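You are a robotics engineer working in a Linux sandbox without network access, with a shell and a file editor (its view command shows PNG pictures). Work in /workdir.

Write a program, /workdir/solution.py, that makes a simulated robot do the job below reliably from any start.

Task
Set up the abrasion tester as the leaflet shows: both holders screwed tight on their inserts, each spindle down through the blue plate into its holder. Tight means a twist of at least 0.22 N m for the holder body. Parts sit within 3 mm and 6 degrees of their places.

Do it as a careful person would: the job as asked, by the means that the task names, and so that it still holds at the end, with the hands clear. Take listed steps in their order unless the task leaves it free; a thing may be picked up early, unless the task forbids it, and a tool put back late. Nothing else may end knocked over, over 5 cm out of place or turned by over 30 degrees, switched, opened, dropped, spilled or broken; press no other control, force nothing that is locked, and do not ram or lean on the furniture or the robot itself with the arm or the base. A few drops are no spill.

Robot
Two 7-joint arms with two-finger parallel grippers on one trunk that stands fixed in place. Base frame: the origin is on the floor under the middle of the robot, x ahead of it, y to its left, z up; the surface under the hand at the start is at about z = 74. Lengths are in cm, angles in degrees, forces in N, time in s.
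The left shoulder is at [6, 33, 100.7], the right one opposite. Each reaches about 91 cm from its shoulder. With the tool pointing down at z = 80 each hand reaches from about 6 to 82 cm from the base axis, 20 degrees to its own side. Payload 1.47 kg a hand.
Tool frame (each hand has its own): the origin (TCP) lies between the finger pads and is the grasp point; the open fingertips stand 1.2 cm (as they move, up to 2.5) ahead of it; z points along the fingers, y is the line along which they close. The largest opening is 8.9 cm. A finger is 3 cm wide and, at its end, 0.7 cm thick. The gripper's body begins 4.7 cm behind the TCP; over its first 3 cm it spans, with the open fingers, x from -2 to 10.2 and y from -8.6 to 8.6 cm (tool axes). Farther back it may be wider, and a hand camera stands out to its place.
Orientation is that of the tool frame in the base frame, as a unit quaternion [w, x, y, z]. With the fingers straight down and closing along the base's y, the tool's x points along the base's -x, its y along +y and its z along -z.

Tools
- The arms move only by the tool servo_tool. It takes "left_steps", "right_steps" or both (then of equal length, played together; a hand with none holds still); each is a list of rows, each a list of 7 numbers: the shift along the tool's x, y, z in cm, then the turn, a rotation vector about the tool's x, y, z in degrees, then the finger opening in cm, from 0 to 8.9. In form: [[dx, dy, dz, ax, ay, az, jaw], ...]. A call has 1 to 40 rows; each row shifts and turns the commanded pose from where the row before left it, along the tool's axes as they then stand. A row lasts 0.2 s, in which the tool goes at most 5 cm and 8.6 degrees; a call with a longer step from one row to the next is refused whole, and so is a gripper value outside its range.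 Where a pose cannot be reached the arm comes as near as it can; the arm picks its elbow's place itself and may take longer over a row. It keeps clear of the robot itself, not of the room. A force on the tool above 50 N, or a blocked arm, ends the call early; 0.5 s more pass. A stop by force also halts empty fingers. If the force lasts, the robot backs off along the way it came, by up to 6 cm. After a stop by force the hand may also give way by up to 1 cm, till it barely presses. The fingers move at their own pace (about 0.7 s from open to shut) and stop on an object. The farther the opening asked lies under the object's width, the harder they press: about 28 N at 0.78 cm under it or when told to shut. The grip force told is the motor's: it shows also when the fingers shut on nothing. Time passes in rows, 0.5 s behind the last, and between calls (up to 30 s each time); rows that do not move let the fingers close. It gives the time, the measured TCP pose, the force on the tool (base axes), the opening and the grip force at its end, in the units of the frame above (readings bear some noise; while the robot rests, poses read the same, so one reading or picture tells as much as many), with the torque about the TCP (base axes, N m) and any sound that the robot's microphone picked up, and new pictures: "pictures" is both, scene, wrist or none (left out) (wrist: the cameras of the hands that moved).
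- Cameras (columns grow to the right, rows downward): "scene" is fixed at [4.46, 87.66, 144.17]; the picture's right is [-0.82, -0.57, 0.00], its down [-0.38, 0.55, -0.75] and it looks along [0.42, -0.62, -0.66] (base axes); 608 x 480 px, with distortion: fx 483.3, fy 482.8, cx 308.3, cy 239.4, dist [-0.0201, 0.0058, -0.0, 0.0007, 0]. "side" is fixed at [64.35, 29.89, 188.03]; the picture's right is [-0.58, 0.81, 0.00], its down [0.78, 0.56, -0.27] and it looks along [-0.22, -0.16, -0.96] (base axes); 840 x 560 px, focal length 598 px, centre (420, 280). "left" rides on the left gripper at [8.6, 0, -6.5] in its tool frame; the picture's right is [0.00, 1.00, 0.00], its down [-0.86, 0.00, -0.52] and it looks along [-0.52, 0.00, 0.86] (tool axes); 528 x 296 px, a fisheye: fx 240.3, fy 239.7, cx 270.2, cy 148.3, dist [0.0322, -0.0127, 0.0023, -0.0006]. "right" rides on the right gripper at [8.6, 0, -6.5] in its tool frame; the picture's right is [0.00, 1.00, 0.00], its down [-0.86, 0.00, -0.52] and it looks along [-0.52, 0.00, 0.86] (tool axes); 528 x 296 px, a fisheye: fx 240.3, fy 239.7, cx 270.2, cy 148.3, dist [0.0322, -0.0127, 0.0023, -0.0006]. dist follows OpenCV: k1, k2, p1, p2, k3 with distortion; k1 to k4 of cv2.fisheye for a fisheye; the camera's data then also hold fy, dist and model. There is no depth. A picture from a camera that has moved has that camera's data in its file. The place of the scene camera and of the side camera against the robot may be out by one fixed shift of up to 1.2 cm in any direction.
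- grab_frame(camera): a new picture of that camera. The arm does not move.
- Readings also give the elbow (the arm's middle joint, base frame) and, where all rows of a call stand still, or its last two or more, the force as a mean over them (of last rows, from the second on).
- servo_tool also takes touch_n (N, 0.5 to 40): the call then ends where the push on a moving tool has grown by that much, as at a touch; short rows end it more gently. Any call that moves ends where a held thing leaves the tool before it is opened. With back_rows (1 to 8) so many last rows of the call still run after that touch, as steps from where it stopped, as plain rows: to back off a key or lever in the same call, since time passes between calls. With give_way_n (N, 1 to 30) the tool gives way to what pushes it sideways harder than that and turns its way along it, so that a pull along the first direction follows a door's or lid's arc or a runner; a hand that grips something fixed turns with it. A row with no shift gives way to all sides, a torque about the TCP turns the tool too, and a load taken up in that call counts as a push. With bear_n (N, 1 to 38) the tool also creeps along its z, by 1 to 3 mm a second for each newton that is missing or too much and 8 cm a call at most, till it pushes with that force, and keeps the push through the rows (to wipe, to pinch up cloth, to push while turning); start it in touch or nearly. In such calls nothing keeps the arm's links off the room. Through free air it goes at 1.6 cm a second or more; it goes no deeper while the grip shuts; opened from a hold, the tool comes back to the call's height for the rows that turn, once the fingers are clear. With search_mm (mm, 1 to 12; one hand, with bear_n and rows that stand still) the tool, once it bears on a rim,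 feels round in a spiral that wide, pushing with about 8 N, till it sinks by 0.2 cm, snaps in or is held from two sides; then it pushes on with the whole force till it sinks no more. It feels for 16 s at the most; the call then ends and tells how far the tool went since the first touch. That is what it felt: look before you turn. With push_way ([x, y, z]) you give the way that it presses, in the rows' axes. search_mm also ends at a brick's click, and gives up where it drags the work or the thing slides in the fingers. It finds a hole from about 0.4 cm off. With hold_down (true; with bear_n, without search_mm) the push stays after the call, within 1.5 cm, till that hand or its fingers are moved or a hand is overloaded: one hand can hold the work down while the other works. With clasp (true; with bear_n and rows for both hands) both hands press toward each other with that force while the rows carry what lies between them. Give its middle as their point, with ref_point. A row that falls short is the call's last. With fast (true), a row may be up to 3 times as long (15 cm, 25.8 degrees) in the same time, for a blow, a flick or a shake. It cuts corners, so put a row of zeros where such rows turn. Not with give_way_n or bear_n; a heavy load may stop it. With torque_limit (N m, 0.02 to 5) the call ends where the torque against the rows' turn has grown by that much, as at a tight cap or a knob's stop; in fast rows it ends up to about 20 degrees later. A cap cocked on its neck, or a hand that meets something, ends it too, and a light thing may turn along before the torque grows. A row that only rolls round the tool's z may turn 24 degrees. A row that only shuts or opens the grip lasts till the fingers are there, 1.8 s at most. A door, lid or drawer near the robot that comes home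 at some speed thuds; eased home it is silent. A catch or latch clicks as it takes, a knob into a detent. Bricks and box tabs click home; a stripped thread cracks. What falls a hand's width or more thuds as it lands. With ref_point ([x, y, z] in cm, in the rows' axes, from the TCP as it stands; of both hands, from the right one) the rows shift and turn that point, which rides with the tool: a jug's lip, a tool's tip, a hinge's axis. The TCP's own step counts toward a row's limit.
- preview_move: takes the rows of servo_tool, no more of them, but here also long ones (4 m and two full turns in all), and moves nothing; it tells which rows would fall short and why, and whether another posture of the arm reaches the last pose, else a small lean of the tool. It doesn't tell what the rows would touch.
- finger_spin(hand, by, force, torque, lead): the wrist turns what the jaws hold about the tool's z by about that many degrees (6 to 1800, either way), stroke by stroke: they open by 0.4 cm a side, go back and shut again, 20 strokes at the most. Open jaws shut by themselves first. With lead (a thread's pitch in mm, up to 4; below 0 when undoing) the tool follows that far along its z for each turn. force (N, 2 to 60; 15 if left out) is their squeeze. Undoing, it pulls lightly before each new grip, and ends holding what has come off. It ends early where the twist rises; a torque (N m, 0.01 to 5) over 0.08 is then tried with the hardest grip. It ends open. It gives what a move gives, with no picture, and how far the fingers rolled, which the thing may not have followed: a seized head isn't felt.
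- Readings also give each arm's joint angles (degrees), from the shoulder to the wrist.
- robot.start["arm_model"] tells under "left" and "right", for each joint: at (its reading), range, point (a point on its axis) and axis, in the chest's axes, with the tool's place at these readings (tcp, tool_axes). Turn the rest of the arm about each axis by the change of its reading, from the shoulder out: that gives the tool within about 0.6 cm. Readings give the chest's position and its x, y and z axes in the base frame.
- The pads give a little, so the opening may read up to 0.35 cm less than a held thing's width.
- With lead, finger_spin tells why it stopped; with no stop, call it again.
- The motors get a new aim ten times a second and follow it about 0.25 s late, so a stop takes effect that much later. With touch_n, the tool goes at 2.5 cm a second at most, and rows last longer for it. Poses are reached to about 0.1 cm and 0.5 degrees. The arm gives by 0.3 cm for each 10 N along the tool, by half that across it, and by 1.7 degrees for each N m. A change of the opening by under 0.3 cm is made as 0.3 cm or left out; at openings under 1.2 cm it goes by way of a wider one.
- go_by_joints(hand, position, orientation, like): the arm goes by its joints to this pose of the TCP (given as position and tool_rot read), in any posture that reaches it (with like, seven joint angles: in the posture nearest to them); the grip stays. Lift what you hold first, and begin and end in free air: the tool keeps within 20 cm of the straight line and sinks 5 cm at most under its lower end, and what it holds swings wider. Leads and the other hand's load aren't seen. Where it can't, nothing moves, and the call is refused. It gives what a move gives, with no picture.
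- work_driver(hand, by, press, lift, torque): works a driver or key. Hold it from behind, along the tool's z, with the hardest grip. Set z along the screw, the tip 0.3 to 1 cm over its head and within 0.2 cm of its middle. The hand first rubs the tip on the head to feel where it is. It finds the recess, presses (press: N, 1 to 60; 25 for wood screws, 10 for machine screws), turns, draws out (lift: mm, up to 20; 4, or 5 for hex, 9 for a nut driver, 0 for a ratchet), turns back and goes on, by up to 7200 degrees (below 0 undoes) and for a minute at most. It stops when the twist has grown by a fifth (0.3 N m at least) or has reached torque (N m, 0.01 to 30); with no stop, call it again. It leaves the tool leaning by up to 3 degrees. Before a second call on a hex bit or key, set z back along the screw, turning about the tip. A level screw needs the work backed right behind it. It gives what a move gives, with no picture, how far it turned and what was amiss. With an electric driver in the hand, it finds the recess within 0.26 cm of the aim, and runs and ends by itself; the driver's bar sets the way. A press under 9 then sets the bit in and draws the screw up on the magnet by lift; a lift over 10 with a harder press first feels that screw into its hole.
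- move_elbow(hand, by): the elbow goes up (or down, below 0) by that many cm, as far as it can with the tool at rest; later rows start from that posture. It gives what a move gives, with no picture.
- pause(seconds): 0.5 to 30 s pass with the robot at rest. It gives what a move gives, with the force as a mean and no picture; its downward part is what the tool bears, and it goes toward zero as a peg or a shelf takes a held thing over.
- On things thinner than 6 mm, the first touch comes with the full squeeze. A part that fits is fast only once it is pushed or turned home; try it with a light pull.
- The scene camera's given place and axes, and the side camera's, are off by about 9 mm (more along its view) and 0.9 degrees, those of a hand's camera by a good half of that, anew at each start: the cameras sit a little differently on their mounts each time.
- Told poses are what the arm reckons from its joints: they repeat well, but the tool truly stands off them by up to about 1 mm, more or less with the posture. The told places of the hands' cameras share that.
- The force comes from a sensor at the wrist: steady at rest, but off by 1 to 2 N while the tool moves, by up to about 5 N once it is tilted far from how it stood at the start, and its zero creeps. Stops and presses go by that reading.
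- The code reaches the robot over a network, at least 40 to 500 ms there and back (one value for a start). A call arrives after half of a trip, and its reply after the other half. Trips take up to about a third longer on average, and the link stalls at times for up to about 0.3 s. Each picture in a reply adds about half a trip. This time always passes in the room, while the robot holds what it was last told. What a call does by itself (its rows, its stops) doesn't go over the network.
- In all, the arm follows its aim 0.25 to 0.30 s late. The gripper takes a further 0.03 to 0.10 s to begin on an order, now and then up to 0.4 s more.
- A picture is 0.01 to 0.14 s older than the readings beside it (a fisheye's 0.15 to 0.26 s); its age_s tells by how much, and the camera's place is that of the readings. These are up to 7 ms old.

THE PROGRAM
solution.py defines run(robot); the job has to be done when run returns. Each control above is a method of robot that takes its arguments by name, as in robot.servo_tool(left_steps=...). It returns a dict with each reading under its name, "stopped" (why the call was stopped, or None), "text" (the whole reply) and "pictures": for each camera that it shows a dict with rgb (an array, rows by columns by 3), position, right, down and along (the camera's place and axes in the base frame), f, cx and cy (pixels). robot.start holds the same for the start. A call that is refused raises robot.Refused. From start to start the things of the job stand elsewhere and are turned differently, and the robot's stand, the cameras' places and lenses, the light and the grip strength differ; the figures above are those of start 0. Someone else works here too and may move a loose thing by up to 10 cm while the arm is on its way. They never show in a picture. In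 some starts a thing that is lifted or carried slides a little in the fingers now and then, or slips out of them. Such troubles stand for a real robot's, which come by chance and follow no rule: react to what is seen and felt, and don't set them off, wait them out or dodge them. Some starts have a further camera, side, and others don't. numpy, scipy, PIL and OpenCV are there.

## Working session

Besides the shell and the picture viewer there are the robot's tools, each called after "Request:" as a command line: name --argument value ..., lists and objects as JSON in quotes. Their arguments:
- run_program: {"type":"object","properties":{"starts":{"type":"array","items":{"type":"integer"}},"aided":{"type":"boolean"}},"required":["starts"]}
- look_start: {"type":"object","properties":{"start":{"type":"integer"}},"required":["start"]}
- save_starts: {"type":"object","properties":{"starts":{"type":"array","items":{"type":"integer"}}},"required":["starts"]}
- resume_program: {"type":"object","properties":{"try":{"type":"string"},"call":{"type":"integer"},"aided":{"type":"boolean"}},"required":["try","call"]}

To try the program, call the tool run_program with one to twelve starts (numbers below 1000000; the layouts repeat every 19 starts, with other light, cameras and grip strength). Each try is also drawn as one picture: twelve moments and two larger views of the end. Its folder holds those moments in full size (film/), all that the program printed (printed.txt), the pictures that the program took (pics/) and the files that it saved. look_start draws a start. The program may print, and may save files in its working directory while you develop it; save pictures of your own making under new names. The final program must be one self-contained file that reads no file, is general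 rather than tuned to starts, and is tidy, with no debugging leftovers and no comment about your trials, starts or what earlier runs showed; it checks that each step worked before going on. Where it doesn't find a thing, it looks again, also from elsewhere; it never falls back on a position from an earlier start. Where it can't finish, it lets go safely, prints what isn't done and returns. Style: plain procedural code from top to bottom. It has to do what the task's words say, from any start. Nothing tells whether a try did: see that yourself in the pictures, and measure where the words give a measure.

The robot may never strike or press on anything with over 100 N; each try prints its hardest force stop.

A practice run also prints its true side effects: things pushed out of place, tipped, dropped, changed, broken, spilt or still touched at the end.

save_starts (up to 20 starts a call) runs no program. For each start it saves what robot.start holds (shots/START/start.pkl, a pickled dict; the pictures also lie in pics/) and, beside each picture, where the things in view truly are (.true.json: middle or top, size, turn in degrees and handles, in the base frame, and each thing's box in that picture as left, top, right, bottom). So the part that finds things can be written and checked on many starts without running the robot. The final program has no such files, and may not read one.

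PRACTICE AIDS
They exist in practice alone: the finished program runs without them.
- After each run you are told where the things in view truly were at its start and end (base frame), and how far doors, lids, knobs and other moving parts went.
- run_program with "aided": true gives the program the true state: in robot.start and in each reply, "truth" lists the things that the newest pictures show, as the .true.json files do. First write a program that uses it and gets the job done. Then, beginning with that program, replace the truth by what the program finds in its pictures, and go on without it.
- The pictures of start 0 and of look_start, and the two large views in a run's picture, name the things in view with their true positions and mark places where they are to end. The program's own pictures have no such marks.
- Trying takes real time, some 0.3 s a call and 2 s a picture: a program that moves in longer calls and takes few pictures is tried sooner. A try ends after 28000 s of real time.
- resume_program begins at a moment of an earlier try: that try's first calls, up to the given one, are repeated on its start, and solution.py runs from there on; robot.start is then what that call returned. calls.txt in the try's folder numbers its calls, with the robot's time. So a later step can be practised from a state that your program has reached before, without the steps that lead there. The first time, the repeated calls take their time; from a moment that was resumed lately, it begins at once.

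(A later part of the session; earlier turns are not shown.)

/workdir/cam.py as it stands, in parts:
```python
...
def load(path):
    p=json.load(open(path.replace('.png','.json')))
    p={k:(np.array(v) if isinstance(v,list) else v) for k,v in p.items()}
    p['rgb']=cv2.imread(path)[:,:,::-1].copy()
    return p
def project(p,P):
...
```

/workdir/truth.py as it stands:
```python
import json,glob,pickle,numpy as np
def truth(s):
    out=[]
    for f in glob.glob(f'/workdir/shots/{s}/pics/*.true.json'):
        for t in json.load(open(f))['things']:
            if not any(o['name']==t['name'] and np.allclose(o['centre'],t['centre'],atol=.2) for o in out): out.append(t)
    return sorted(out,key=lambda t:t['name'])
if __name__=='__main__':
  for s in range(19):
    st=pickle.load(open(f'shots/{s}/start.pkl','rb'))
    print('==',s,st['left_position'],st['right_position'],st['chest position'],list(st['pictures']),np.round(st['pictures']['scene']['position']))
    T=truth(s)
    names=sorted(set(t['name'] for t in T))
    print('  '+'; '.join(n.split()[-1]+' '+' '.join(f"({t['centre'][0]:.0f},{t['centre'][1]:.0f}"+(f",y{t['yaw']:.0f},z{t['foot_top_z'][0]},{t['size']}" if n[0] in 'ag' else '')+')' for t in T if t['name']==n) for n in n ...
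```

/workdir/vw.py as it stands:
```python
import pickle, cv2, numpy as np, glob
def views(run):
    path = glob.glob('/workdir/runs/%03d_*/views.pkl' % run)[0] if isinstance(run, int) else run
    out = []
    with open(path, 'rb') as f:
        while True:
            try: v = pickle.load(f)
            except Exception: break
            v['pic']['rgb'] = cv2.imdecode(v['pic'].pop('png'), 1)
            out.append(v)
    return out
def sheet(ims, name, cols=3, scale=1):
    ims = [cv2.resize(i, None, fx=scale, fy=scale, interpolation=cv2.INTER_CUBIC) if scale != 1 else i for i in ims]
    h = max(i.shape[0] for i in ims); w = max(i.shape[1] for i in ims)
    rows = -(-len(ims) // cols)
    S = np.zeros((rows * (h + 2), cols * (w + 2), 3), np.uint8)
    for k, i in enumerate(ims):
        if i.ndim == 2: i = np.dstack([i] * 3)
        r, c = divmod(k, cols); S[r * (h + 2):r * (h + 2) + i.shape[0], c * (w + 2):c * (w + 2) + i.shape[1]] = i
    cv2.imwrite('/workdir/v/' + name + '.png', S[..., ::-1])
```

```bash
cd /workdir && ls -la --time-style=full-iso runs/02[3-9]*/views.pkl && grep -h "layout\|kinds" runs/02[3-9]*/out.txt
```

```text
-rw-r--r-- 1 agent agent 5125692 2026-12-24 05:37:08.218875918 +0000 runs/023_start19/views.pkl
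-rw-r--r-- 1 agent agent 5860704 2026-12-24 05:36:51.702876660 +0000 runs/023_start20/views.pkl
-rw-r--r-- 1 agent agent 5424790 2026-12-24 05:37:38.578874555 +0000 runs/023_start21/views.pkl
-rw-r--r-- 1 agent agent 5319743 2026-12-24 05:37:18.574875453 +0000 runs/023_start22/views.pkl
-rw-r--r-- 1 agent agent 5468079 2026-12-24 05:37:01.142876236 +0000 runs/023_start23/views.pkl
-rw-r--r-- 1 agent agent 5388172 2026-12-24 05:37:03.770876118 +0000 runs/023_start24/views.pkl
50 layout 0
189 kinds ['ball', 'ball', 'ball', 'base', 'body', 'cup', 'cup', 'insert', 'insert', 'plate', 'ring', 'ring', 'spindle', 'spindle', 'weight', 'weight']
45 layout 1
157 kinds ['ball', 'ball', 'ball', 'base', 'body', 'cup', 'cup', 'insert', 'insert', 'plate', 'ring', 'ring', 'spindle', 'spindle', 'weight', 'weight']
53 layout 2
198 kinds ['ball', 'ball', 'ball', 'base', 'body', 'cup', 'cup', 'insert', 'insert', 'plate', 'ring', 'ring', 'spindle', 'spindle', 'weight', 'weight']
46 layout 3
154 kinds ['ball', 'ball', 'ball', 'base', 'body', 'cup', 'cup', 'insert', 'insert', 'plate', 'ring', 'ring', 'spindle', 'spindle', 'weight', 'weight']
49 layout 4
176 kinds ['ball', 'ball', 'ball', 'base', 'body', 'cup', 'cup', 'insert', 'insert', 'plate', 'ring', 'ring', 'spindle', 'spindle', 'weight', 'weight']
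54 layout 5
187 kinds ['ball', 'ball', 'ball', 'base', 'body', 'cup', 'cup', 'insert', 'insert', 'plate', 'ring', 'ring', 'spindle', 'spindle', 'weight', 'weight']
```

```bash
cd /workdir && python -c "
from truth import truth
import collections,json,glob
for s in (0,1,2,8):
    print(s, collections.Counter(t['name'] for t in truth(s)))
    print([(f[-20:],len(json.load(open(f))['things'])) for f in glob.glob(f'shots/{s}/pics/*.true.json')])
from vw import *
V=views('/workdir/runs/023_start19/views.pkl')
for v in V[:10]: print(len(v['truth']), collections.Counter(t['name'][-6:] for t in v['truth']))
"
```

```text
0 Counter({'steel ball': 3, 'clamp ring': 2, 'loading weight': 2, 'pressing insert': 2, 'specimen cup': 2, 'spindle': 2, 'abrasion tester base': 1, 'guide plate': 1, 'holder body': 1})
[('s/000_side.true.json', 16), ('/000_scene.true.json', 16), ('/000_right.true.json', 16), ('s/000_left.true.json', 16)]
1 Counter({'steel ball': 3, 'clamp ring': 2, 'loading weight': 2, 'pressing insert': 2, 'specimen cup': 2, 'spindle': 2, 'abrasion tester base': 1, 'guide plate': 1, 'holder body': 1})
[('s/000_side.true.json', 16), ('/000_scene.true.json', 16), ('/000_right.true.json', 16), ('s/000_left.true.json', 16)]
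2 Counter({'steel ball': 3, 'clamp ring': 2, 'loading weight': 2, 'pressing insert': 2, 'specimen cup': 2, 'spindle': 2, 'abrasion tester base': 1, 'guide plate': 1, 'holder body': 1})
[('s/000_side.true.json', 16), ('/000_scene.true.json', 16), ('/000_right.true.json', 16), ('s/000_left.true.json', 16)]
8 Counter({'steel ball': 3, 'clamp ring': 2, 'loading weight': 2, 'pressing insert': 2, 'specimen cup': 2, 'spindle': 2, 'abrasion tester base': 1, 'guide plate': 1, 'holder body': 1})
[('s/000_side.true.json', 16), ('/000_scene.true.json', 16), ('/000_right.true.json', 16), ('s/000_left.true.json', 16)]
16 Counter({'l ball': 3, 'p ring': 2, 'en cup': 2, 'insert': 2, 'pindle': 2, 'weight': 2, 'r base': 1, ' plate': 1, 'r body': 1})
16 Counter({'l ball': 3, 'p ring': 2, 'en cup': 2, 'insert': 2, 'pindle': 2, 'weight': 2, 'r base': 1, ' plate': 1, 'r body': 1})
16 Counter({'l ball': 3, 'p ring': 2, 'en cup': 2, 'insert': 2, 'pindle': 2, 'weight': 2, 'r base': 1, ' plate': 1, 'r body': 1})
16 Counter({'l ball': 3, 'p ring': 2, 'en cup': 2, 'insert': 2, 'pindle': 2, 'weight': 2, 'r base': 1, ' plate': 1, 'r body': 1})
16 Counter({'l ball': 3, 'p ring': 2, 'en cup': 2, 'insert': 2, 'pindle': 2, 'weight': 2, 'r base': 1, ' plate': 1, 'r body': 1})
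16 Counter({'l ball': 3, 'p ring': 2, 'en cup': 2, 'insert': 2, 'pindle': 2, 'weight': 2, 'r base': 1, ' plate': 1, 'r body': 1})
16 Counter({'l ball': 3, 'p ring': 2, 'en cup': 2, 'insert': 2, 'pindle': 2, 'weight': 2, 'r base': 1, ' plate': 1, 'r body': 1})
16 Counter({'l ball': 3, 'p ring': 2, 'en cup': 2, 'insert': 2, 'pindle': 2, 'weight': 2, 'r base': 1, ' plate': 1, 'r body': 1})
16 Counter({'l ball': 3, 'p ring': 2, 'en cup': 2, 'insert': 2, 'pindle': 2, 'weight': 2, 'r base': 1, ' plate': 1, 'r body': 1})
16 Counter({'l ball': 3, 'p ring': 2, 'en cup': 2, 'insert': 2, 'pindle': 2, 'weight': 2, 'r base': 1, ' plate': 1, 'r body': 1})
```

Request:
run_program --starts '[25,26,28,29,30,31,32,33,34,35,36,37]' --aided true

```text
start 25: the program ran to its end; ended at 193 s after 124 calls; force stops 0; side effects: none; picture: runs/024_start25/film.png
truly, at the start (base frame, cm): abrasion tester base middle [45.1, 23.0, 79.4], turned -85.0 degrees; guide plate middle [69.2, 59.8, 75.6], turned 41.0 degrees; steel ball middle [28.4, 3.8, 74.9], turned -42.0 degrees; steel ball middle [54.4, -5.1, 75.5], turned -108.0 degrees; steel ball middle [30.2, -28.5, 74.9], turned -25.0 degrees; clamp ring middle [36.3, 50.9, 74.7], turned 170.0 degrees; specimen cup middle [32.2, -2.3, 74.7], turned 117.0 degrees; pressing insert middle [45.4, -9.0, 74.9], turned 151.0 degrees; spindle middle [55.7, -10.5, 79.4], turned -94.0 degrees; loading weight middle [28.1, 12.1, 75.3], turned -129.0 degrees; clamp ring middle [31.6, 69.3, 74.7], turned -10.0 degrees; specimen cup middle [41.8, 1.1, 74.7], turned 1.0 degrees; pressing insert middle [26.0, -17.5, 74.9], turned 143.0 degrees; spindle middle [55.4, -15.0, 79.4], turned -94.0 degrees; loading weight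 middle [35.4, -13.0, 75.3], turned -90.0 degrees; holder body middle [44.6, -23.0, 75.6], turned 80.0 degrees
truly, at the end (base frame, cm): abrasion tester base middle [45.1, 23.0, 79.4], turned -85.0 degrees; guide plate middle [69.2, 59.8, 75.6], turned 41.0 degrees; steel ball middle [28.4, 3.8, 74.9], turned -42.0 degrees; steel ball middle [54.4, -5.1, 75.5], turned -108.0 degrees; steel ball middle [30.2, -28.5, 74.9], turned -25.0 degrees; clamp ring middle [36.3, 50.9, 74.7], turned 170.0 degrees; specimen cup middle [32.2, -2.3, 74.7], turned 117.0 degrees; pressing insert middle [45.4, -9.0, 74.9], turned 151.0 degrees; spindle middle [55.7, -10.5, 79.4], turned -94.0 degrees; loading weight middle [28.1, 12.1, 75.3], turned -129.0 degrees; clamp ring middle [31.6, 69.3, 74.7], turned -10.0 degrees; specimen cup middle [41.8, 1.1, 74.7], turned 1.0 degrees; pressing insert middle [26.0, -17.5, 74.9], turned 143.0 degrees; spindle middle [55.4, -15.0, 79.4], turned -94.0 degrees; loading weight middle [35.4, -13.0, 75.3], turned -90.0 degrees; holder body middle [44.6, -23.0, 75.6], turned 80.0 degrees

start 26: the program ran to its end; ended at 169 s after 112 calls; force stops 0; side effects: none; picture: runs/024_start26/film.png
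truly, at the start (base frame, cm): abrasion tester base middle [49.1, 12.0, 79.4], turned 175.0 degrees; guide plate middle [67.1, 49.2, 75.6], turned 160.0 degrees; steel ball middle [39.1, -6.2, 74.9], turned -117.0 degrees; steel ball middle [38.6, -11.4, 74.9], turned 83.0 degrees; steel ball middle [34.5, -18.7, 74.9], turned 108.0 degrees; clamp ring middle [43.5, 35.5, 74.7], turned -4.0 degrees; specimen cup middle [48.6, -19.7, 74.7], turned 39.0 degrees; pressing insert middle [49.2, -38.5, 74.9], turned -98.0 degrees; spindle middle [63.9, -16.9, 79.4], turned -98.0 degrees; loading weight middle [81.9, -18.6, 75.3], turned 139.0 degrees; clamp ring middle [38.9, 56.6, 74.7], turned -91.0 degrees; specimen cup middle [54.1, -5.3, 74.7], turned 137.0 degrees; pressing insert middle [35.6, -35.1, 74.9], turned 173.0 degrees; spindle middle [63.3, -21.5, 79.4], turned -98.0 degrees; loading weight middle [49.7, -28.5, 75.3], turned -117.0 degrees; holder body middle [36.4, -25.3, 75.6], turned 77.0 degrees
truly, at the end (base frame, cm): abrasion tester base middle [49.1, 12.0, 79.4], turned 175.0 degrees; guide plate middle [67.1, 49.2, 75.6], turned 160.0 degrees; steel ball middle [39.1, -6.2, 74.9], turned -117.0 degrees; steel ball middle [38.6, -11.4, 74.9], turned 83.0 degrees; steel ball middle [34.5, -18.7, 74.9], turned 108.0 degrees; clamp ring middle [43.5, 35.5, 74.7], turned -4.0 degrees; specimen cup middle [48.6, -19.7, 74.7], turned 39.0 degrees; pressing insert middle [49.2, -38.5, 74.9], turned -98.0 degrees; spindle middle [63.9, -16.9, 79.4], turned -98.0 degrees; loading weight middle [81.9, -18.6, 75.3], turned 139.0 degrees; clamp ring middle [38.9, 56.6, 74.7], turned -91.0 degrees; specimen cup middle [54.1, -5.3, 74.7], turned 137.0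 degrees; pressing insert middle [35.6, -35.1, 74.9], turned 173.0 degrees; spindle middle [63.3, -21.5, 79.4], turned -98.0 degrees; loading weight middle [49.7, -28.5, 75.3], turned -117.0 degrees; holder body middle [36.4, -25.3, 75.6], turned 77.0 degrees

start 28: the program ran to its end; ended at 163 s after 123 calls; force stops 0; side effects: none; picture: runs/024_start28/film.png
truly, at the start (base frame, cm): abrasion tester base middle [36.3, 26.7, 79.4], turned -88.0 degrees; guide plate middle [52.1, 62.8, 75.6], turned -87.0 degrees; steel ball middle [52.6, 25.7, 74.9], turned 68.0 degrees; steel ball middle [23.8, -1.4, 74.9], turned -116.0 degrees; steel ball middle [23.4, 4.0, 74.9], turned -65.0 degrees; clamp ring middle [33.7, 51.7, 74.7], turned -96.0 degrees; specimen cup middle [24.0, -12.1, 74.7], turned -179.0 degrees; pressing insert middle [22.1, 24.8, 74.9], turned -12.0 degrees; spindle middle [52.6, -8.6, 79.4], turned -92.0 degrees; loading weight middle [32.9, -5.4, 75.3], turned -144.0 degrees; clamp ring middle [33.7, 72.8, 74.7], turned 163.0 degrees; specimen cup middle [35.3, -25.5, 74.7], turned 61.0 degrees; pressing insert middle [60.6, -4.9, 74.9], turned -24.0 degrees; spindle middle [52.5, -13.2, 79.4], turned -92.0 degrees; loading weight middle [45.1, -21.7, 75.3], turned -27.0 degrees; holder body middle [42.3, 3.6, 75.6], turned 104.0 degrees
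truly, at the end (base frame, cm): abrasion tester base middle [36.3, 26.7, 79.4], turned -88.0 degrees; guide plate middle [52.1, 62.8, 75.6], turned -87.0 degrees; steel ball middle [52.6, 25.7, 74.9], turned 68.0 degrees; steel ball middle [23.8, -1.4, 74.9], turned -116.0 degrees; steel ball middle [23.4, 4.0, 74.9], turned -65.0 degrees; clamp ring middle [33.7, 51.7, 74.7], turned -96.0 degrees; specimen cup middle [24.0, -12.1, 74.7], turned -179.0 degrees; pressing insert middle [22.1, 24.8, 74.9], turned -12.0 degrees; spindle middle [52.6, -8.6, 79.4], turned -92.0 degrees; loading weight middle [32.9, -5.4, 75.3], turned -144.0 degrees; clamp ring middle [33.7, 72.8, 74.7], turned 163.0 degrees; specimen cup middle [35.3, -25.5, 74.7], turned 61.0 degrees; pressing insert middle [60.6, -4.9, 74.9], turned -24.0 degrees; spindle middle [52.5, -13.2, 79.4], turned -92.0 degrees; loading weight middle [45.1, -21.7, 75.3], turned -27.0 degrees; holder body middle [42.3, 3.6, 75.6], turned 104.0 degrees

start 29: the program ran to its end; ended at 191 s after 115 calls; force stops 0; side effects: none; picture: runs/024_start29/film.png
truly, at the start (base frame, cm): abrasion tester base middle [53.0, 17.0, 79.4], turned -90.0 degrees; guide plate middle [72.5, 58.5, 75.6], turned -157.0 degrees; steel ball middle [70.0, -4.3, 75.5], turned -98.0 degrees; steel ball middle [78.0, -23.8, 74.9], turned -131.0 degrees; steel ball middle [57.3, -25.4, 74.9], turned -166.0 degrees; clamp ring middle [44.4, 44.8, 74.7], turned -148.0 degrees; specimen cup middle [68.4, 21.1, 74.7], turned -43.0 degrees; pressing insert middle [38.5, 3.0, 74.9], turned 9.0 degrees; spindle middle [68.4, -14.0, 79.4], turned -89.0 degrees; loading weight middle [37.7, 15.5, 75.3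], turned -71.0 degrees; clamp ring middle [46.2, 63.8, 74.7], turned -4.0 degrees; specimen cup middle [65.5, -31.6, 74.7], turned 170.0 degrees; pressing insert middle [57.9, -8.6, 74.9], turned 130.0 degrees; spindle middle [68.4, -18.6, 79.4], turned -89.0 degrees; loading weight middle [55.5, -31.0, 75.3], turned -179.0 degrees; holder body middle [47.4, -29.5, 75.6], turned -46.0 degrees
truly, at the end (base frame, cm): abrasion tester base middle [53.0, 17.0, 79.4], turned -90.0 degrees; guide plate middle [72.5, 58.5, 75.6], turned -157.0 degrees; steel ball middle [70.0, -4.3, 75.5], turned -98.0 degrees; steel ball middle [78.0, -23.8, 74.9], turned -131.0 degrees; steel ball middle [57.3, -25.4, 74.9], turned -166.0 degrees; clamp ring middle [44.4, 44.8, 74.7], turned -148.0 degrees; specimen cup middle [68.4, 21.1, 74.7], turned -43.0 degrees; pressing insert middle [38.5, 3.0, 74.9], turned 9.0 degrees; spindle middle [68.4, -14.0, 79.4], turned -89.0 degrees; loading weight middle [37.7, 15.5, 75.3], turned -71.0 degrees; clamp ring middle [46.2, 63.8, 74.7], turned -4.0 degrees; specimen cup middle [65.5, -31.6, 74.7], turned 170.0 degrees; pressing insert middle [57.9, -8.6, 74.9], turned 130.0 degrees; spindle middle [68.4, -18.6, 79.4], turned -89.0 degrees; loading weight middle [55.5, -31.0, 75.3], turned -179.0 degrees; holder body middle [47.4, -29.5, 75.6], turned -46.0 degrees

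start 30: the program ran to its end; ended at 194 s after 120 calls; force stops 0; side effects: none; picture: runs/024_start30/film.png
truly, at the start (base frame, cm): abrasion tester base middle [43.5, 23.2, 79.4], turned -93.0 degrees; guide plate middle [57.3, 60.2, 75.6], turned -58.0 degrees; steel ball middle [57.7, 7.9, 74.9], turned 43.0 degrees; steel ball middle [48.7, 3.0, 74.9], turned 145.0 degrees; steel ball middle [33.9, 3.3, 74.9], turned -37.0 degrees; clamp ring middle [33.7, 50.1, 74.7], turned -92.0 degrees; specimen cup middle [27.6, 14.4, 74.7], turned 62.0 degrees; pressing insert middle [27.6, -7.5, 74.9], turned 92.0 degrees; spindle middle [58.5, -13.2, 79.4], turned -90.0 degrees; loading weight middle [48.2, -4.7, 75.3], turned 14.0 degrees; clamp ring middle [32.7, 70.7, 74.7], turned 10.0 degrees; specimen cup middle [32.2, -27.3, 74.7], turned -2.0 degrees; pressing insert middle [36.9, -3.4, 74.9], turned -96.0 degrees; spindle middle [58.5, -17.8, 79.4], turned -90.0 degrees; loading weight middle [50.4, -21.5, 75.3], turned -22.0 degrees; holder body middle [35.5, -17.2, 75.6], turned -150.0 degrees
truly, at the end (base frame, cm): abrasion tester base middle [43.5, 23.2, 79.4], turned -93.0 degrees; guide plate middle [57.3, 60.2, 75.6], turned -58.0 degrees; steel ball middle [57.7, 7.9, 74.9], turned 43.0 degrees; steel ball middle [48.7, 3.0, 74.9], turned 145.0 degrees; steel ball middle [33.9, 3.3, 74.9], turned -37.0 degrees; clamp ring middle [33.7, 50.1, 74.7], turned -92.0 degrees; specimen cup middle [27.6, 14.4, 74.7], turned 62.0 degrees; pressing insert middle [27.6, -7.5, 74.9], turned 92.0 degrees; spindle middle [58.5, -13.2, 79.4], turned -90.0 degrees; loading weight middle [48.2, -4.7, 75.3], turned 14.0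 degrees; clamp ring middle [32.7, 70.7, 74.7], turned 10.0 degrees; specimen cup middle [32.2, -27.3, 74.7], turned -2.0 degrees; pressing insert middle [36.9, -3.4, 74.9], turned -96.0 degrees; spindle middle [58.5, -17.8, 79.4], turned -90.0 degrees; loading weight middle [50.4, -21.5, 75.3], turned -22.0 degrees; holder body middle [35.5, -17.2, 75.6], turned -150.0 degrees

start 31: the program ran to its end; ended at 186 s after 124 calls; force stops 0; side effects: none; picture: runs/024_start31/film.png
truly, at the start (base frame, cm): abrasion tester base middle [58.0, 27.0, 79.4], turned -90.0 degrees; guide plate middle [76.6, 57.3, 75.6], turned 0.0 degrees; steel ball middle [77.8, 13.5, 74.9], turned -126.0 degrees; steel ball middle [46.6, -5.5, 74.9], turned 162.0 degrees; steel ball middle [81.7, -11.1, 74.9], turned -37.0 degrees; clamp ring middle [54.0, 55.5, 74.7], turned -84.0 degrees; specimen cup middle [46.0, 4.9, 74.7], turned 83.0 degrees; pressing insert middle [51.7, -2.6, 74.9], turned -13.0 degrees; spindle middle [74.7, -6.5, 79.4], turned -92.0 degrees; loading weight middle [63.3, 2.8, 75.3], turned -25.0 degrees; clamp ring middle [55.6, 75.6, 74.7], turned 126.0 degrees; specimen cup middle [73.0, 25.3, 74.7], turned 44.0 degrees; pressing insert middle [43.8, 11.9, 74.9], turned -158.0 degrees; spindle middle [74.6, -11.1, 79.4], turned -92.0 degrees; loading weight middle [66.0, -7.5, 75.3], turned -100.0 degrees; holder body middle [64.9, -21.3, 75.6], turned -13.0 degrees
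truly, at the end (base frame, cm): abrasion tester base middle [58.0, 27.0, 79.4], turned -90.0 degrees; guide plate middle [76.6, 57.3, 75.6], turned 0.0 degrees; steel ball middle [77.8, 13.5, 74.9], turned -126.0 degrees; steel ball middle [46.6, -5.5, 74.9], turned 162.0 degrees; steel ball middle [81.7, -11.1, 74.9], turned -37.0 degrees; clamp ring middle [54.0, 55.5, 74.7], turned -84.0 degrees; specimen cup middle [46.0, 4.9, 74.7], turned 83.0 degrees; pressing insert middle [51.7, -2.6, 74.9], turned -13.0 degrees; spindle middle [74.7, -6.5, 79.4], turned -92.0 degrees; loading weight middle [63.3, 2.8, 75.3], turned -25.0 degrees; clamp ring middle [55.6, 75.6, 74.7], turned 126.0 degrees; specimen cup middle [73.0, 25.3, 74.7], turned 44.0 degrees; pressing insert middle [43.8, 11.9, 74.9], turned -158.0 degrees; spindle middle [74.6, -11.1, 79.4], turned -92.0 degrees; loading weight middle [66.0, -7.5, 75.3], turned -100.0 degrees; holder body middle [64.9, -21.3, 75.6], turned -13.0 degrees

start 32: the program ran to its end; ended at 168 s after 122 calls; force stops 0; side effects: none; picture: runs/024_start32/film.png
truly, at the start (base frame, cm): abrasion tester base middle [45.2, 28.2, 79.4], turned -10.0 degrees; guide plate middle [62.9, 60.3, 75.6], turned 5.0 degrees; steel ball middle [74.9, -4.6, 74.9], turned -139.0 degrees; steel ball middle [66.3, 0.3, 74.9], turned 32.0 degrees; steel ball middle [27.2, -6.6, 74.9], turned 101.0 degrees; clamp ring middle [34.2, 55.2, 74.7], turned 82.0 degrees; specimen cup middle [33.4, 8.1, 74.7], turned -146.0 degrees; pressing insert middle [36.6, -0.7, 74.9], turned -107.0 degrees; spindle middle [58.5, -8.2, 79.4], turned -90.0 degrees; loading weight middle [49.7, 7.8, 75.3], turned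 38.0 degrees; clamp ring middle [39.5, 74.3, 74.7], turned 13.0 degrees; specimen cup middle [36.5, -7.6, 74.7], turned 171.0 degrees; pressing insert middle [43.0, -1.0, 74.9], turned -169.0 degrees; spindle middle [58.5, -12.8, 79.4], turned -90.0 degrees; loading weight middle [46.9, -21.8, 75.3], turned 75.0 degrees; holder body middle [35.5, -19.4, 75.6], turned 169.0 degrees
truly, at the end (base frame, cm): abrasion tester base middle [45.2, 28.2, 79.4], turned -10.0 degrees; guide plate middle [62.9, 60.3, 75.6], turned 5.0 degrees; steel ball middle [74.9, -4.6, 74.9], turned -139.0 degrees; steel ball middle [66.3, 0.3, 74.9], turned 32.0 degrees; steel ball middle [27.2, -6.6, 74.9], turned 101.0 degrees; clamp ring middle [34.2, 55.2, 74.7], turned 82.0 degrees; specimen cup middle [33.4, 8.1, 74.7], turned -146.0 degrees; pressing insert middle [36.6, -0.7, 74.9], turned -107.0 degrees; spindle middle [58.5, -8.2, 79.4], turned -90.0 degrees; loading weight middle [49.7, 7.8, 75.3], turned 38.0 degrees; clamp ring middle [39.5, 74.3, 74.7], turned 13.0 degrees; specimen cup middle [36.5, -7.6, 74.7], turned 171.0 degrees; pressing insert middle [43.0, -1.0, 74.9], turned -169.0 degrees; spindle middle [58.5, -12.8, 79.4], turned -90.0 degrees; loading weight middle [46.9, -21.8, 75.3], turned 75.0 degrees; holder body middle [35.5, -19.4, 75.6], turned 169.0 degrees

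start 33: the program ran to its end; ended at 209 s after 113 calls; force stops 0; side effects: none; picture: runs/024_start33/film.png
truly, at the start (base frame, cm): abrasion tester base middle [47.2, 14.3, 79.4], turned -4.0 degrees; guide plate middle [65.8, 50.4, 75.6], turned 80.0 degrees; steel ball middle [56.4, -23.3, 74.9], turned 100.0 degrees; steel ball middle [34.6, -10.2, 74.9], turned 12.0 degrees; steel ball middle [51.0, -5.7, 74.9], turned 146.0 degrees; clamp ring middle [39.9, 34.9, 74.7], turned -92.0 degrees; specimen cup middle [34.0, -34.4, 74.7], turned 39.0 degrees; pressing insert middle [42.0, -37.2, 74.9], turned -156.0 degrees; spindle middle [63.5, -24.5, 79.4], turned -93.0 degrees; loading weight middle [60.3, -2.9, 75.3], turned 4.0 degrees; clamp ring middle [46.6, 55.9, 74.7], turned 157.0 degrees; specimen cup middle [44.4, -5.8, 74.7], turned -180.0 degrees; pressing insert middle [41.6, -17.7, 74.9], turned -177.0 degrees; spindle middle [63.3, -29.1, 79.4], turned -93.0 degrees; loading weight middle [50.3, -25.9, 75.3], turned -8.0 degrees; holder body middle [41.1, -26.3, 75.6], turned 65.0 degrees
truly, at the end (base frame, cm): abrasion tester base middle [47.2, 14.3, 79.4], turned -4.0 degrees; guide plate middle [65.8, 50.4, 75.6], turned 80.0 degrees; steel ball middle [56.4, -23.3, 74.9], turned 100.0 degrees; steel ball middle [34.6, -10.2, 74.9], turned 12.0 degrees; steel ball middle [51.0, -5.7, 74.9], turned 146.0 degrees; clamp ring middle [39.9, 34.9, 74.7], turned -92.0 degrees; specimen cup middle [34.0, -34.4, 74.7], turned 39.0 degrees; pressing insert middle [42.0, -37.2, 74.9], turned -156.0 degrees; spindle middle [63.5, -24.5, 79.4], turned -93.0 degrees; loading weight middle [60.3, -2.9, 75.3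], turned 4.0 degrees; clamp ring middle [46.6, 55.9, 74.7], turned 157.0 degrees; specimen cup middle [44.4, -5.8, 74.7], turned -180.0 degrees; pressing insert middle [41.6, -17.7, 74.9], turned -177.0 degrees; spindle middle [63.3, -29.1, 79.4], turned -93.0 degrees; loading weight middle [50.3, -25.9, 75.3], turned -8.0 degrees; holder body middle [41.1, -26.3, 75.6], turned 65.0 degrees

start 34: the program ran to its end; ended at 192 s after 118 calls; force stops 0; side effects: none; picture: runs/024_start34/film.png
truly, at the start (base frame, cm): abrasion tester base middle [40.5, 25.3, 79.4], turned 2.0 degrees; guide plate middle [60.5, 60.9, 75.6], turned -102.0 degrees; steel ball middle [44.3, 11.6, 74.9], turned -175.0 degrees; steel ball middle [59.6, 18.3, 74.9], turned 143.0 degrees; steel ball middle [32.5, 4.4, 74.9], turned 53.0 degrees; clamp ring middle [42.8, 44.0, 74.7], turned 78.0 degrees; specimen cup middle [24.8, 9.9, 74.7], turned 116.0 degrees; pressing insert middle [49.6, 9.4, 74.9], turned -124.0 degrees; spindle middle [56.1, -14.6, 79.4], turned -97.0 degrees; loading weight middle [38.3, 3.5, 75.3], turned 0.0 degrees; clamp ring middle [42.8, 63.0, 74.7], turned 178.0 degrees; specimen cup middle [42.2, -3.9, 74.7], turned 110.0 degrees; pressing insert middle [33.3, -4.5, 74.9], turned 8.0 degrees; spindle middle [55.5, -19.1, 79.4], turned -97.0 degrees; loading weight middle [45.9, -14.5, 75.3], turned -113.0 degrees; holder body middle [37.0, -12.0, 75.6], turned -178.0 degrees
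truly, at the end (base frame, cm): abrasion tester base middle [40.5, 25.3, 79.4], turned 2.0 degrees; guide plate middle [60.5, 60.9, 75.6], turned -102.0 degrees; steel ball middle [44.3, 11.6, 74.9], turned -175.0 degrees; steel ball middle [59.6, 18.3, 74.9], turned 143.0 degrees; steel ball middle [32.5, 4.4, 74.9], turned 53.0 degrees; clamp ring middle [42.8, 44.0, 74.7], turned 78.0 degrees; specimen cup middle [24.8, 9.9, 74.7], turned 116.0 degrees; pressing insert middle [49.6, 9.4, 74.9], turned -124.0 degrees; spindle middle [56.1, -14.6, 79.4], turned -97.0 degrees; loading weight middle [38.3, 3.5, 75.3], turned 0.0 degrees; clamp ring middle [42.8, 63.0, 74.7], turned 178.0 degrees; specimen cup middle [42.2, -3.9, 74.7], turned 110.0 degrees; pressing insert middle [33.3, -4.5, 74.9], turned 8.0 degrees; spindle middle [55.5, -19.1, 79.4], turned -97.0 degrees; loading weight middle [45.9, -14.5, 75.3], turned -113.0 degrees; holder body middle [37.0, -12.0, 75.6], turned -178.0 degrees

start 35: the program ran to its end; ended at 159 s after 112 calls; force stops 0; side effects: none; picture: runs/024_start35/film.png
truly, at the start (base frame, cm): abrasion tester base middle [49.0, 17.6, 79.4], turned -90.0 degrees; guide plate middle [70.7, 55.4, 75.6], turned -40.0 degrees; steel ball middle [66.1, 0.9, 74.9], turned -47.0 degrees; steel ball middle [62.9, 19.6, 74.9], turned 120.0 degrees; steel ball middle [70.1, -8.7, 74.9], turned 60.0 degrees; clamp ring middle [43.0, 43.0, 74.7], turned -83.0 degrees; specimen cup middle [41.7, -9.8, 74.7], turned 169.0 degrees; pressing insert middle [34.1, -9.8, 74.9], turned -11.0 degrees; spindle middle [63.5, -18.2, 79.4], turned -90.0 degrees; loading weight middle [52.8, -12.7, 75.3], turned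 141.0 degrees; clamp ring middle [42.5, 61.2, 74.7], turned -148.0 degrees; specimen cup middle [33.9, 9.6, 74.7], turned 2.0 degrees; pressing insert middle [31.9, -21.0, 74.9], turned -157.0 degrees; spindle middle [63.5, -22.8, 79.4], turned -90.0 degrees; loading weight middle [39.7, -20.7, 75.3], turned -167.0 degrees; holder body middle [42.9, -34.1, 75.6], turned 79.0 degrees
truly, at the end (base frame, cm): abrasion tester base middle [49.0, 17.6, 79.4], turned -90.0 degrees; guide plate middle [70.7, 55.4, 75.6], turned -40.0 degrees; steel ball middle [66.1, 0.9, 74.9], turned -47.0 degrees; steel ball middle [62.9, 19.6, 74.9], turned 120.0 degrees; steel ball middle [70.1, -8.7, 74.9], turned 60.0 degrees; clamp ring middle [43.0, 43.0, 74.7], turned -83.0 degrees; specimen cup middle [41.7, -9.8, 74.7], turned 169.0 degrees; pressing insert middle [34.1, -9.8, 74.9], turned -11.0 degrees; spindle middle [63.5, -18.2, 79.4], turned -90.0 degrees; loading weight middle [52.8, -12.7, 75.3], turned 141.0 degrees; clamp ring middle [42.5, 61.2, 74.7], turned -148.0 degrees; specimen cup middle [33.9, 9.6, 74.7], turned 2.0 degrees; pressing insert middle [31.9, -21.0, 74.9], turned -157.0 degrees; spindle middle [63.5, -22.8, 79.4], turned -90.0 degrees; loading weight middle [39.7, -20.7, 75.3], turned -167.0 degrees; holder body middle [42.9, -34.1, 75.6], turned 79.0 degrees

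start 36: the program ran to its end; ended at 177 s after 124 calls; force stops 0; side effects: none; picture: runs/024_start36/film.png
truly, at the start (base frame, cm): abrasion tester base middle [47.7, 13.3, 79.4], turned -86.0 degrees; guide plate middle [70.8, 45.4, 75.6], turned 11.0 degrees; steel ball middle [46.2, -9.9, 74.9], turned 8.0 degrees; steel ball middle [65.3, -8.0, 75.5], turned 94.0 degrees; steel ball middle [59.1, -34.0, 74.9], turned 145.0 degrees; clamp ring middle [44.3, 38.2, 74.7], turned -91.0 degrees; specimen cup middle [52.9, -13.1, 74.7], turned 97.0 degrees; pressing insert middle [46.1, -36.2, 74.9], turned -40.0 degrees; spindle middle [63.7, -21.3, 79.4], turned -89.0 degrees; loading weight middle [44.5, -25.1, 75.3], turned -63.0 degrees; clamp ring middle [36.4, 59.8, 74.7], turned 130.0 degrees; specimen cup middle [35.5, -15.3, 74.7], turned 26.0 degrees; pressing insert middle [71.0, -33.9, 74.9], turned 36.0 degrees; spindle middle [63.7, -25.9, 79.4], turned -89.0 degrees; loading weight middle [63.9, 2.8, 75.3], turned 76.0 degrees; holder body middle [60.5, -40.6, 75.6], turned -135.0 degrees
truly, at the end (base frame, cm): abrasion tester base middle [47.7, 13.3, 79.4], turned -86.0 degrees; guide plate middle [70.8, 45.4, 75.6], turned 11.0 degrees; steel ball middle [46.2, -9.9, 74.9], turned 8.0 degrees; steel ball middle [65.3, -8.0, 75.5], turned 94.0 degrees; steel ball middle [59.1, -34.0, 74.9], turned 145.0 degrees; clamp ring middle [44.3, 38.2, 74.7], turned -91.0 degrees; specimen cup middle [52.9, -13.1, 74.7], turned 97.0 degrees; pressing insert middle [46.1, -36.2, 74.9], turned -40.0 degrees; spindle middle [63.7, -21.3, 79.4], turned -89.0 degrees; loading weight middle [44.5, -25.1, 75.3], turned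 -63.0 degrees; clamp ring middle [36.4, 59.8, 74.7], turned 130.0 degrees; specimen cup middle [35.5, -15.3, 74.7], turned 26.0 degrees; pressing insert middle [71.0, -33.9, 74.9], turned 36.0 degrees; spindle middle [63.7, -25.9, 79.4], turned -89.0 degrees; loading weight middle [63.9, 2.8, 75.3], turned 76.0 degrees; holder body middle [60.5, -40.6, 75.6], turned -135.0 degrees

start 37: the program ran to its end; ended at 189 s after 122 calls; force stops 0; side effects: none; picture: runs/024_start37/film.png
truly, at the start (base frame, cm): abrasion tester base middle [46.3, 27.9, 79.4], turned 87.0 degrees; guide plate middle [63.8, 66.0, 75.6], turned -6.0 degrees; steel ball middle [72.6, -2.3, 74.9], turned 170.0 degrees; steel ball middle [60.9, 25.7, 74.9], turned 112.0 degrees; steel ball middle [43.1, -5.2, 74.9], turned 152.0 degrees; clamp ring middle [35.0, 56.1, 74.7], turned 36.0 degrees; specimen cup middle [37.3, 6.6, 74.7], turned 26.0 degrees; pressing insert middle [30.7, 22.2, 74.9], turned -25.0 degrees; spindle middle [56.0, -11.7, 79.4], turned -92.0 degrees; loading weight middle [35.8, -4.7, 75.3], turned 73.0 degrees; clamp ring middle [38.2, 75.0, 74.7], turned -124.0 degrees; specimen cup middle [47.1, 5.8, 74.7], turned 86.0 degrees; pressing insert middle [63.8, -17.9, 74.9], turned -135.0 degrees; spindle middle [55.9, -16.3, 79.4], turned -92.0 degrees; loading weight middle [47.8, -14.0, 75.3], turned -53.0 degrees; holder body middle [29.9, -19.0, 75.6], turned 8.0 degrees
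truly, at the end (base frame, cm): abrasion tester base middle [46.3, 27.9, 79.4], turned 87.0 degrees; guide plate middle [63.8, 66.0, 75.6], turned -6.0 degrees; steel ball middle [72.6, -2.3, 74.9], turned 170.0 degrees; steel ball middle [60.9, 25.7, 74.9], turned 112.0 degrees; steel ball middle [43.1, -5.2, 74.9], turned 152.0 degrees; clamp ring middle [35.0, 56.1, 74.7], turned 36.0 degrees; specimen cup middle [37.3, 6.6, 74.7], turned 26.0 degrees; pressing insert middle [30.7, 22.2, 74.9], turned -25.0 degrees; spindle middle [56.0, -11.7, 79.4], turned -92.0 degrees; loading weight middle [35.8, -4.7, 75.3], turned 73.0 degrees; clamp ring middle [38.2, 75.0, 74.7], turned -124.0 degrees; specimen cup middle [47.1, 5.8, 74.7], turned 86.0 degrees; pressing insert middle [63.8, -17.9, 74.9], turned -135.0 degrees; spindle middle [55.9, -16.3, 79.4], turned -92.0 degrees; loading weight middle [47.8, -14.0, 75.3], turned -53.0 degrees; holder body middle [29.9, -19.0, 75.6], turned 8.0 degrees
```

```bash
cd /workdir && python -c "
from vw import *
fs=sorted(glob.glob('runs/02[34]*/views.pkl'))
print(len(fs))
ims=[]
for f in fs:
    V=views(f); print(f,len(V))
    ims.append(V[3]['pic']['rgb'])
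sheet(ims,'a',cols=4,scale=.9)
"
```

```text
18
runs/023_start19/views.pkl 22
runs/023_start20/views.pkl 22
runs/023_start21/views.pkl 22
runs/023_start22/views.pkl 22
runs/023_start23/views.pkl 22
runs/023_start24/views.pkl 22
runs/024_start25/views.pkl 22
runs/024_start26/views.pkl 22
runs/024_start28/views.pkl 22
runs/024_start29/views.pkl 22
runs/024_start30/views.pkl 22
runs/024_start31/views.pkl 22
runs/024_start32/views.pkl 22
runs/024_start33/views.pkl 22
runs/024_start34/views.pkl 22
runs/024_start35/views.pkl 22
runs/024_start36/views.pkl 22
runs/024_start37/views.pkl 22
```

View /workdir/v/a.png

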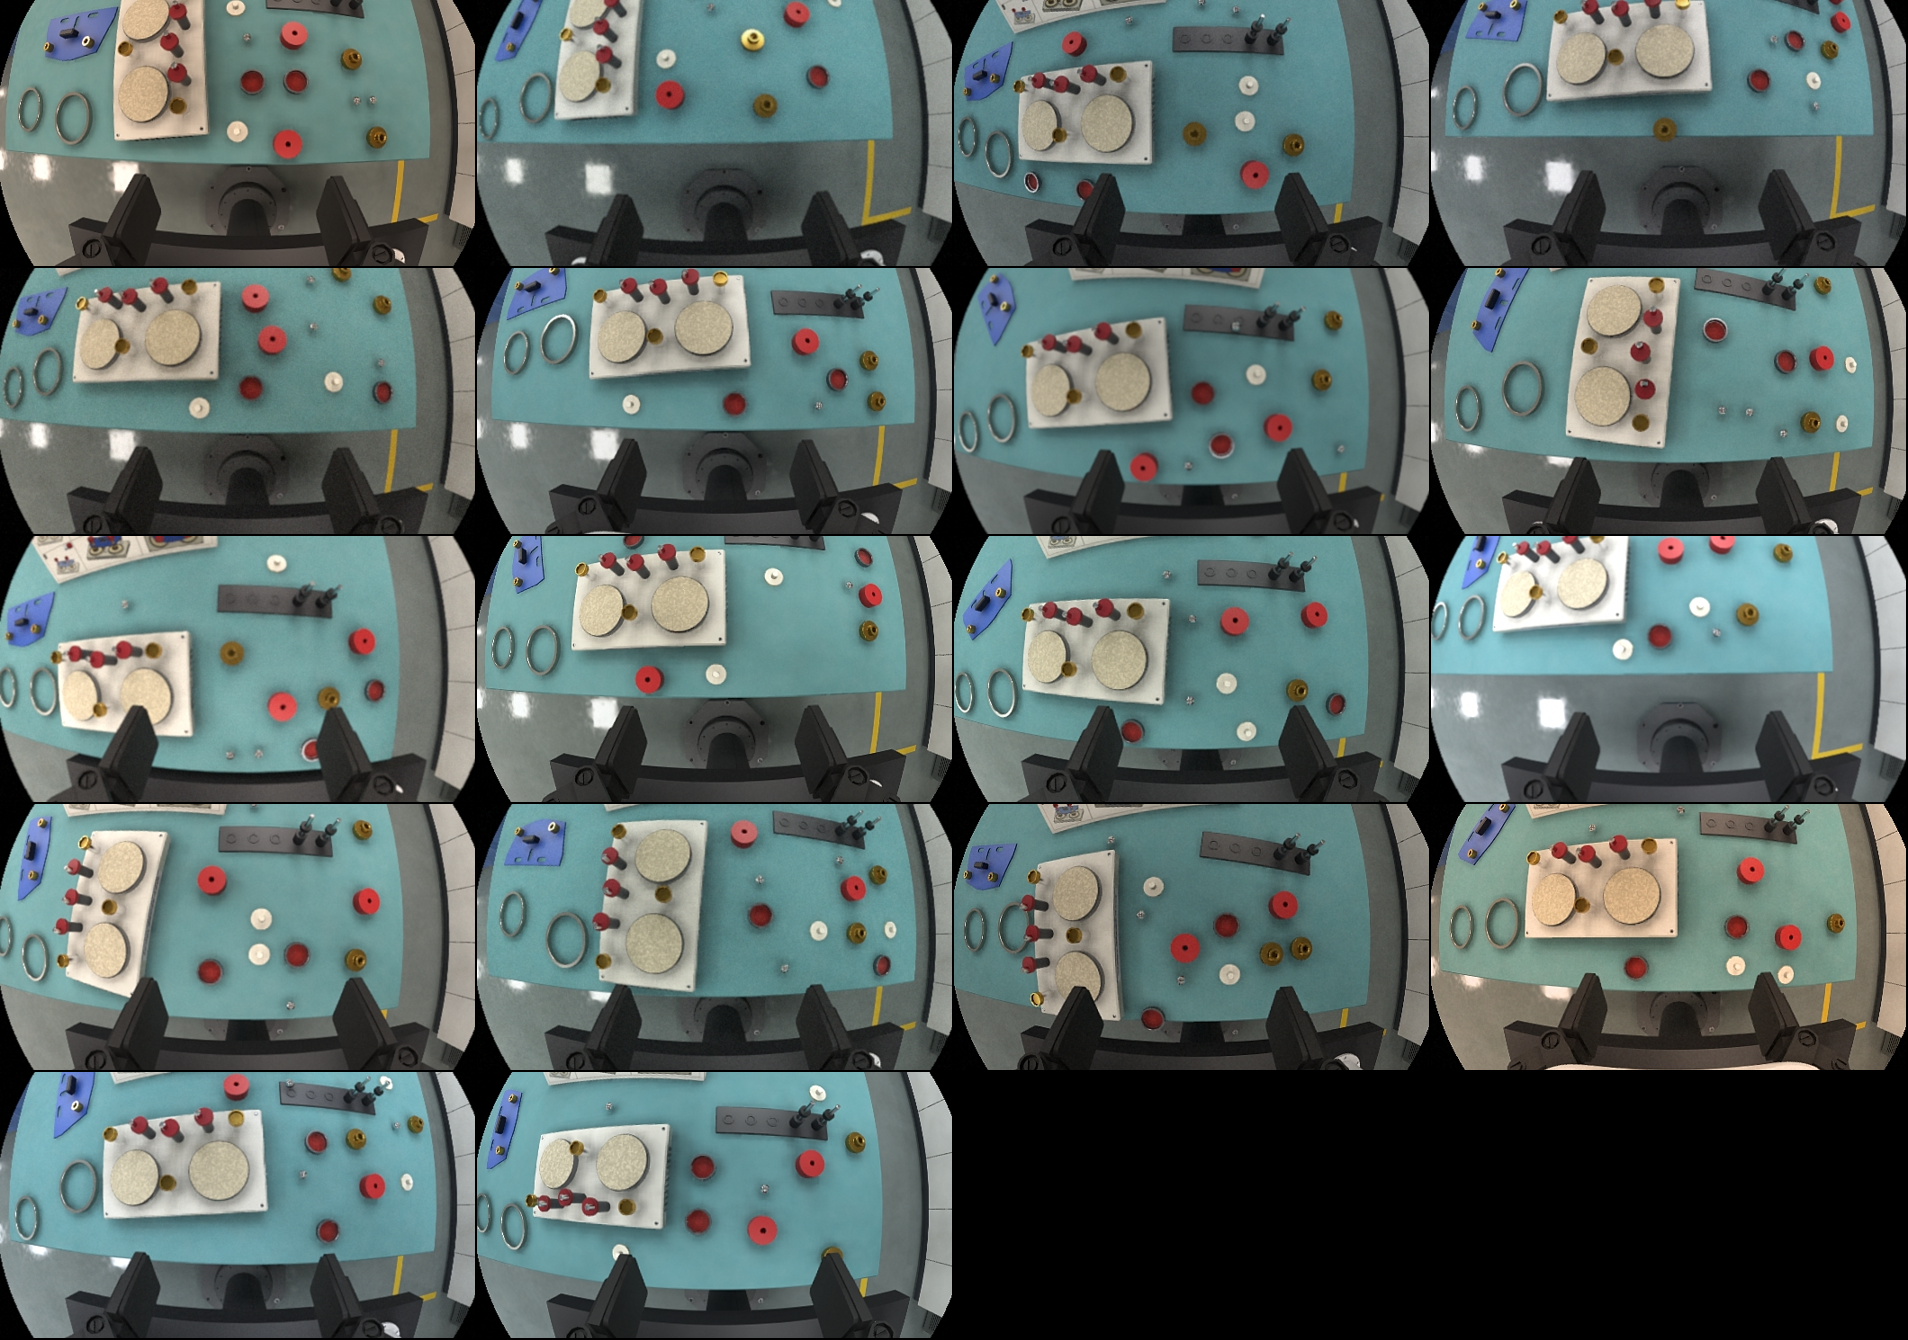

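```bash
cd /workdir && cat > st1.py <<'EOF'
from vw import *
from cam import project
import collections
fs=sorted(glob.glob('runs/02[234]*/views.pkl'))
S=collections.defaultdict(list)
for f in fs:
    V=views(f)[:8]
    row=[]
    for v in V:
        p=v['pic']; im=np.log(cv2.GaussianBlur(p['rgb'].astype(np.float32),(0,0),.8)+8)
        F=np.dstack([im[...,0]-im[...,1],im[...,2]-im[...,1],im[...,1]])
        m=(F[...,0]<-.2)&(F[...,1]<.25)&(F[...,2]>4.2)
        b=np.median(F[m],0); row.append(b)
        F-=b
        sd=F[m].std(0)
        for t in v['truth']:
            n=t['name'].split()[-1]; c=np.array(t['centre'])
            if np.linalg.norm((c-p['position'])[:2])>22: continue
            a=np.linspace(0,6.28,12)[:,None]; ring=np.c_[np.cos(a),np.sin(a),0*a]
            P={'weight':c+[0,0,1.3]+1.3*ring,'cup':c+[0,0,-.4]+.6*ring,'insert':c+[0,0,-.5]+.8*ring,'body':c+[0,0,-.2]+1.2*ring,'plate':c+[0,0,-1.1]+4*ring,'base':c+[0,0,-2]+8.3*ring}.get(n)
            if P is None: continue
            uv=project(p,P).round().astype(int)
            if uv[:,1].max()>190 or uv.min()<0 or uv[:,0].max()>527: continue
            S[n].append(np.median(F[uv[:,1],uv[:,0]],0))
    row=np.array(row)
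    print(f[9:16],row[:4].mean(0).round(2),row[:4].std(0).round(2),row[4:].mean(0).round(2),sd.round(2))
for n,L in S.items():
    print(n,len(L)); print(np.percentile(L,[2,10,50,90,98],axis=0).T.round(2))
EOF
python st1.py
```

```text
start8/ [-0.3  -0.05  5.1 ] [0.   0.   0.04] [-0.35 -0.02  5.13] [0.02 0.02 0.12]
start19 [-0.25 -0.06  4.98] [0.   0.   0.02] [-0.26 -0.06  4.99] [0.01 0.02 0.11]
start20 [-0.39  0.02  4.99] [0.   0.   0.02] [-0.37  0.02  5.18] [0.03 0.02 0.14]
start21 [-0.37  0.03  4.91] [0.   0.   0.04] [-0.37  0.03  4.93] [0.03 0.02 0.14]
start22 [-0.35  0.03  5.03] [0.   0.   0.03] [-0.34  0.03  5.07] [0.03 0.01 0.14]
start23 [-0.31 -0.03  4.97] [0.   0.   0.03] [-0.36  0.01  5.03] [0.03 0.02 0.13]
start24 [-0.35  0.01  5.01] [0.   0.   0.04] [-0.31 -0.    5.  ] [0.02 0.02 0.12]
start25 [-0.35  0.01  4.93] [0.   0.   0.03] [-0.37  0.03  5.01] [0.03 0.01 0.13]
start26 [-0.32 -0.01  4.99] [0.   0.   0.03] [-0.36 -0.01  4.98] [0.03 0.02 0.13]
start28 [-0.31 -0.01  5.11] [0.   0.   0.05] [-0.43  0.08  5.04] [0.04 0.02 0.13]
start29 [-0.34 -0.01  5.12] [0.   0.   0.04] [-0.3   0.    5.11] [0.02 0.01 0.11]
start30 [-0.37 -0.    5.07] [0.   0.   0.04] [-0.32 -0.02  5.14] [0.02 0.02 0.12]
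start31 [-0.37  0.05  5.23] [0.   0.   0.03] [-0.34  0.03  5.05] [0.03 0.01 0.13]
start32 [-0.31 -0.01  5.1 ] [0.   0.   0.06] [-0.36  0.03  5.1 ] [0.03 0.02 0.12]
start33 [-0.38  0.    5.05] [0.   0.   0.03] [-0.35  0.    5.07] [0.03 0.02 0.13]
start34 [-0.33 -0.02  4.91] [0.   0.   0.05] [-0.36  0.01  5.11] [0.03 0.02 0.13]
start35 [-0.22 -0.1   5.11] [0.   0.   0.03] [-0.33 -0.02  5.12] [0.02 0.02 0.12]
start36 [-0.37  0.04  5.15] [0.   0.   0.03] [-0.37  0.01  5.16] [0.03 0.02 0.14]
start37 [-0.38  0.03  5.1 ] [0.   0.   0.02] [-0.38  0.02  5.02] [0.03 0.01 0.13]
weight 40
[[ 0.99  1.18  1.41  1.48  1.51]
 [-0.01 -0.    0.    0.01  0.02]
 [-1.01 -0.95 -0.85 -0.59 -0.33]]
insert 42
[[ 0.32  0.36  0.37  0.38  0.39]
 [-0.1  -0.1  -0.09 -0.08 -0.06]
 [ 0.25  0.28  0.34  0.38  0.39]]
body 20
[[ 0.55  0.56  0.57  0.58  0.6 ]
 [-0.83 -0.79 -0.74 -0.7  -0.67]
 [-0.67 -0.66 -0.59 -0.5  -0.42]]
base 25
[[ 0.36  0.37  0.39  0.4   0.41]
 [-0.14 -0.11 -0.07 -0.07 -0.06]
 [ 0.11  0.15  0.2   0.24  0.27]]
cup 38
[[ 1.1   1.26  1.32  1.35  1.36]
 [-0.08 -0.07 -0.06 -0.05 -0.04]
 [-1.36 -1.3  -1.19 -1.08 -1.05]]
plate 14
[[-0.02 -0.02  0.    0.02  0.03]
 [ 0.55  0.56  0.58  0.59  0.59]
 [-0.54 -0.54 -0.52 -0.47 -0.44]]
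```

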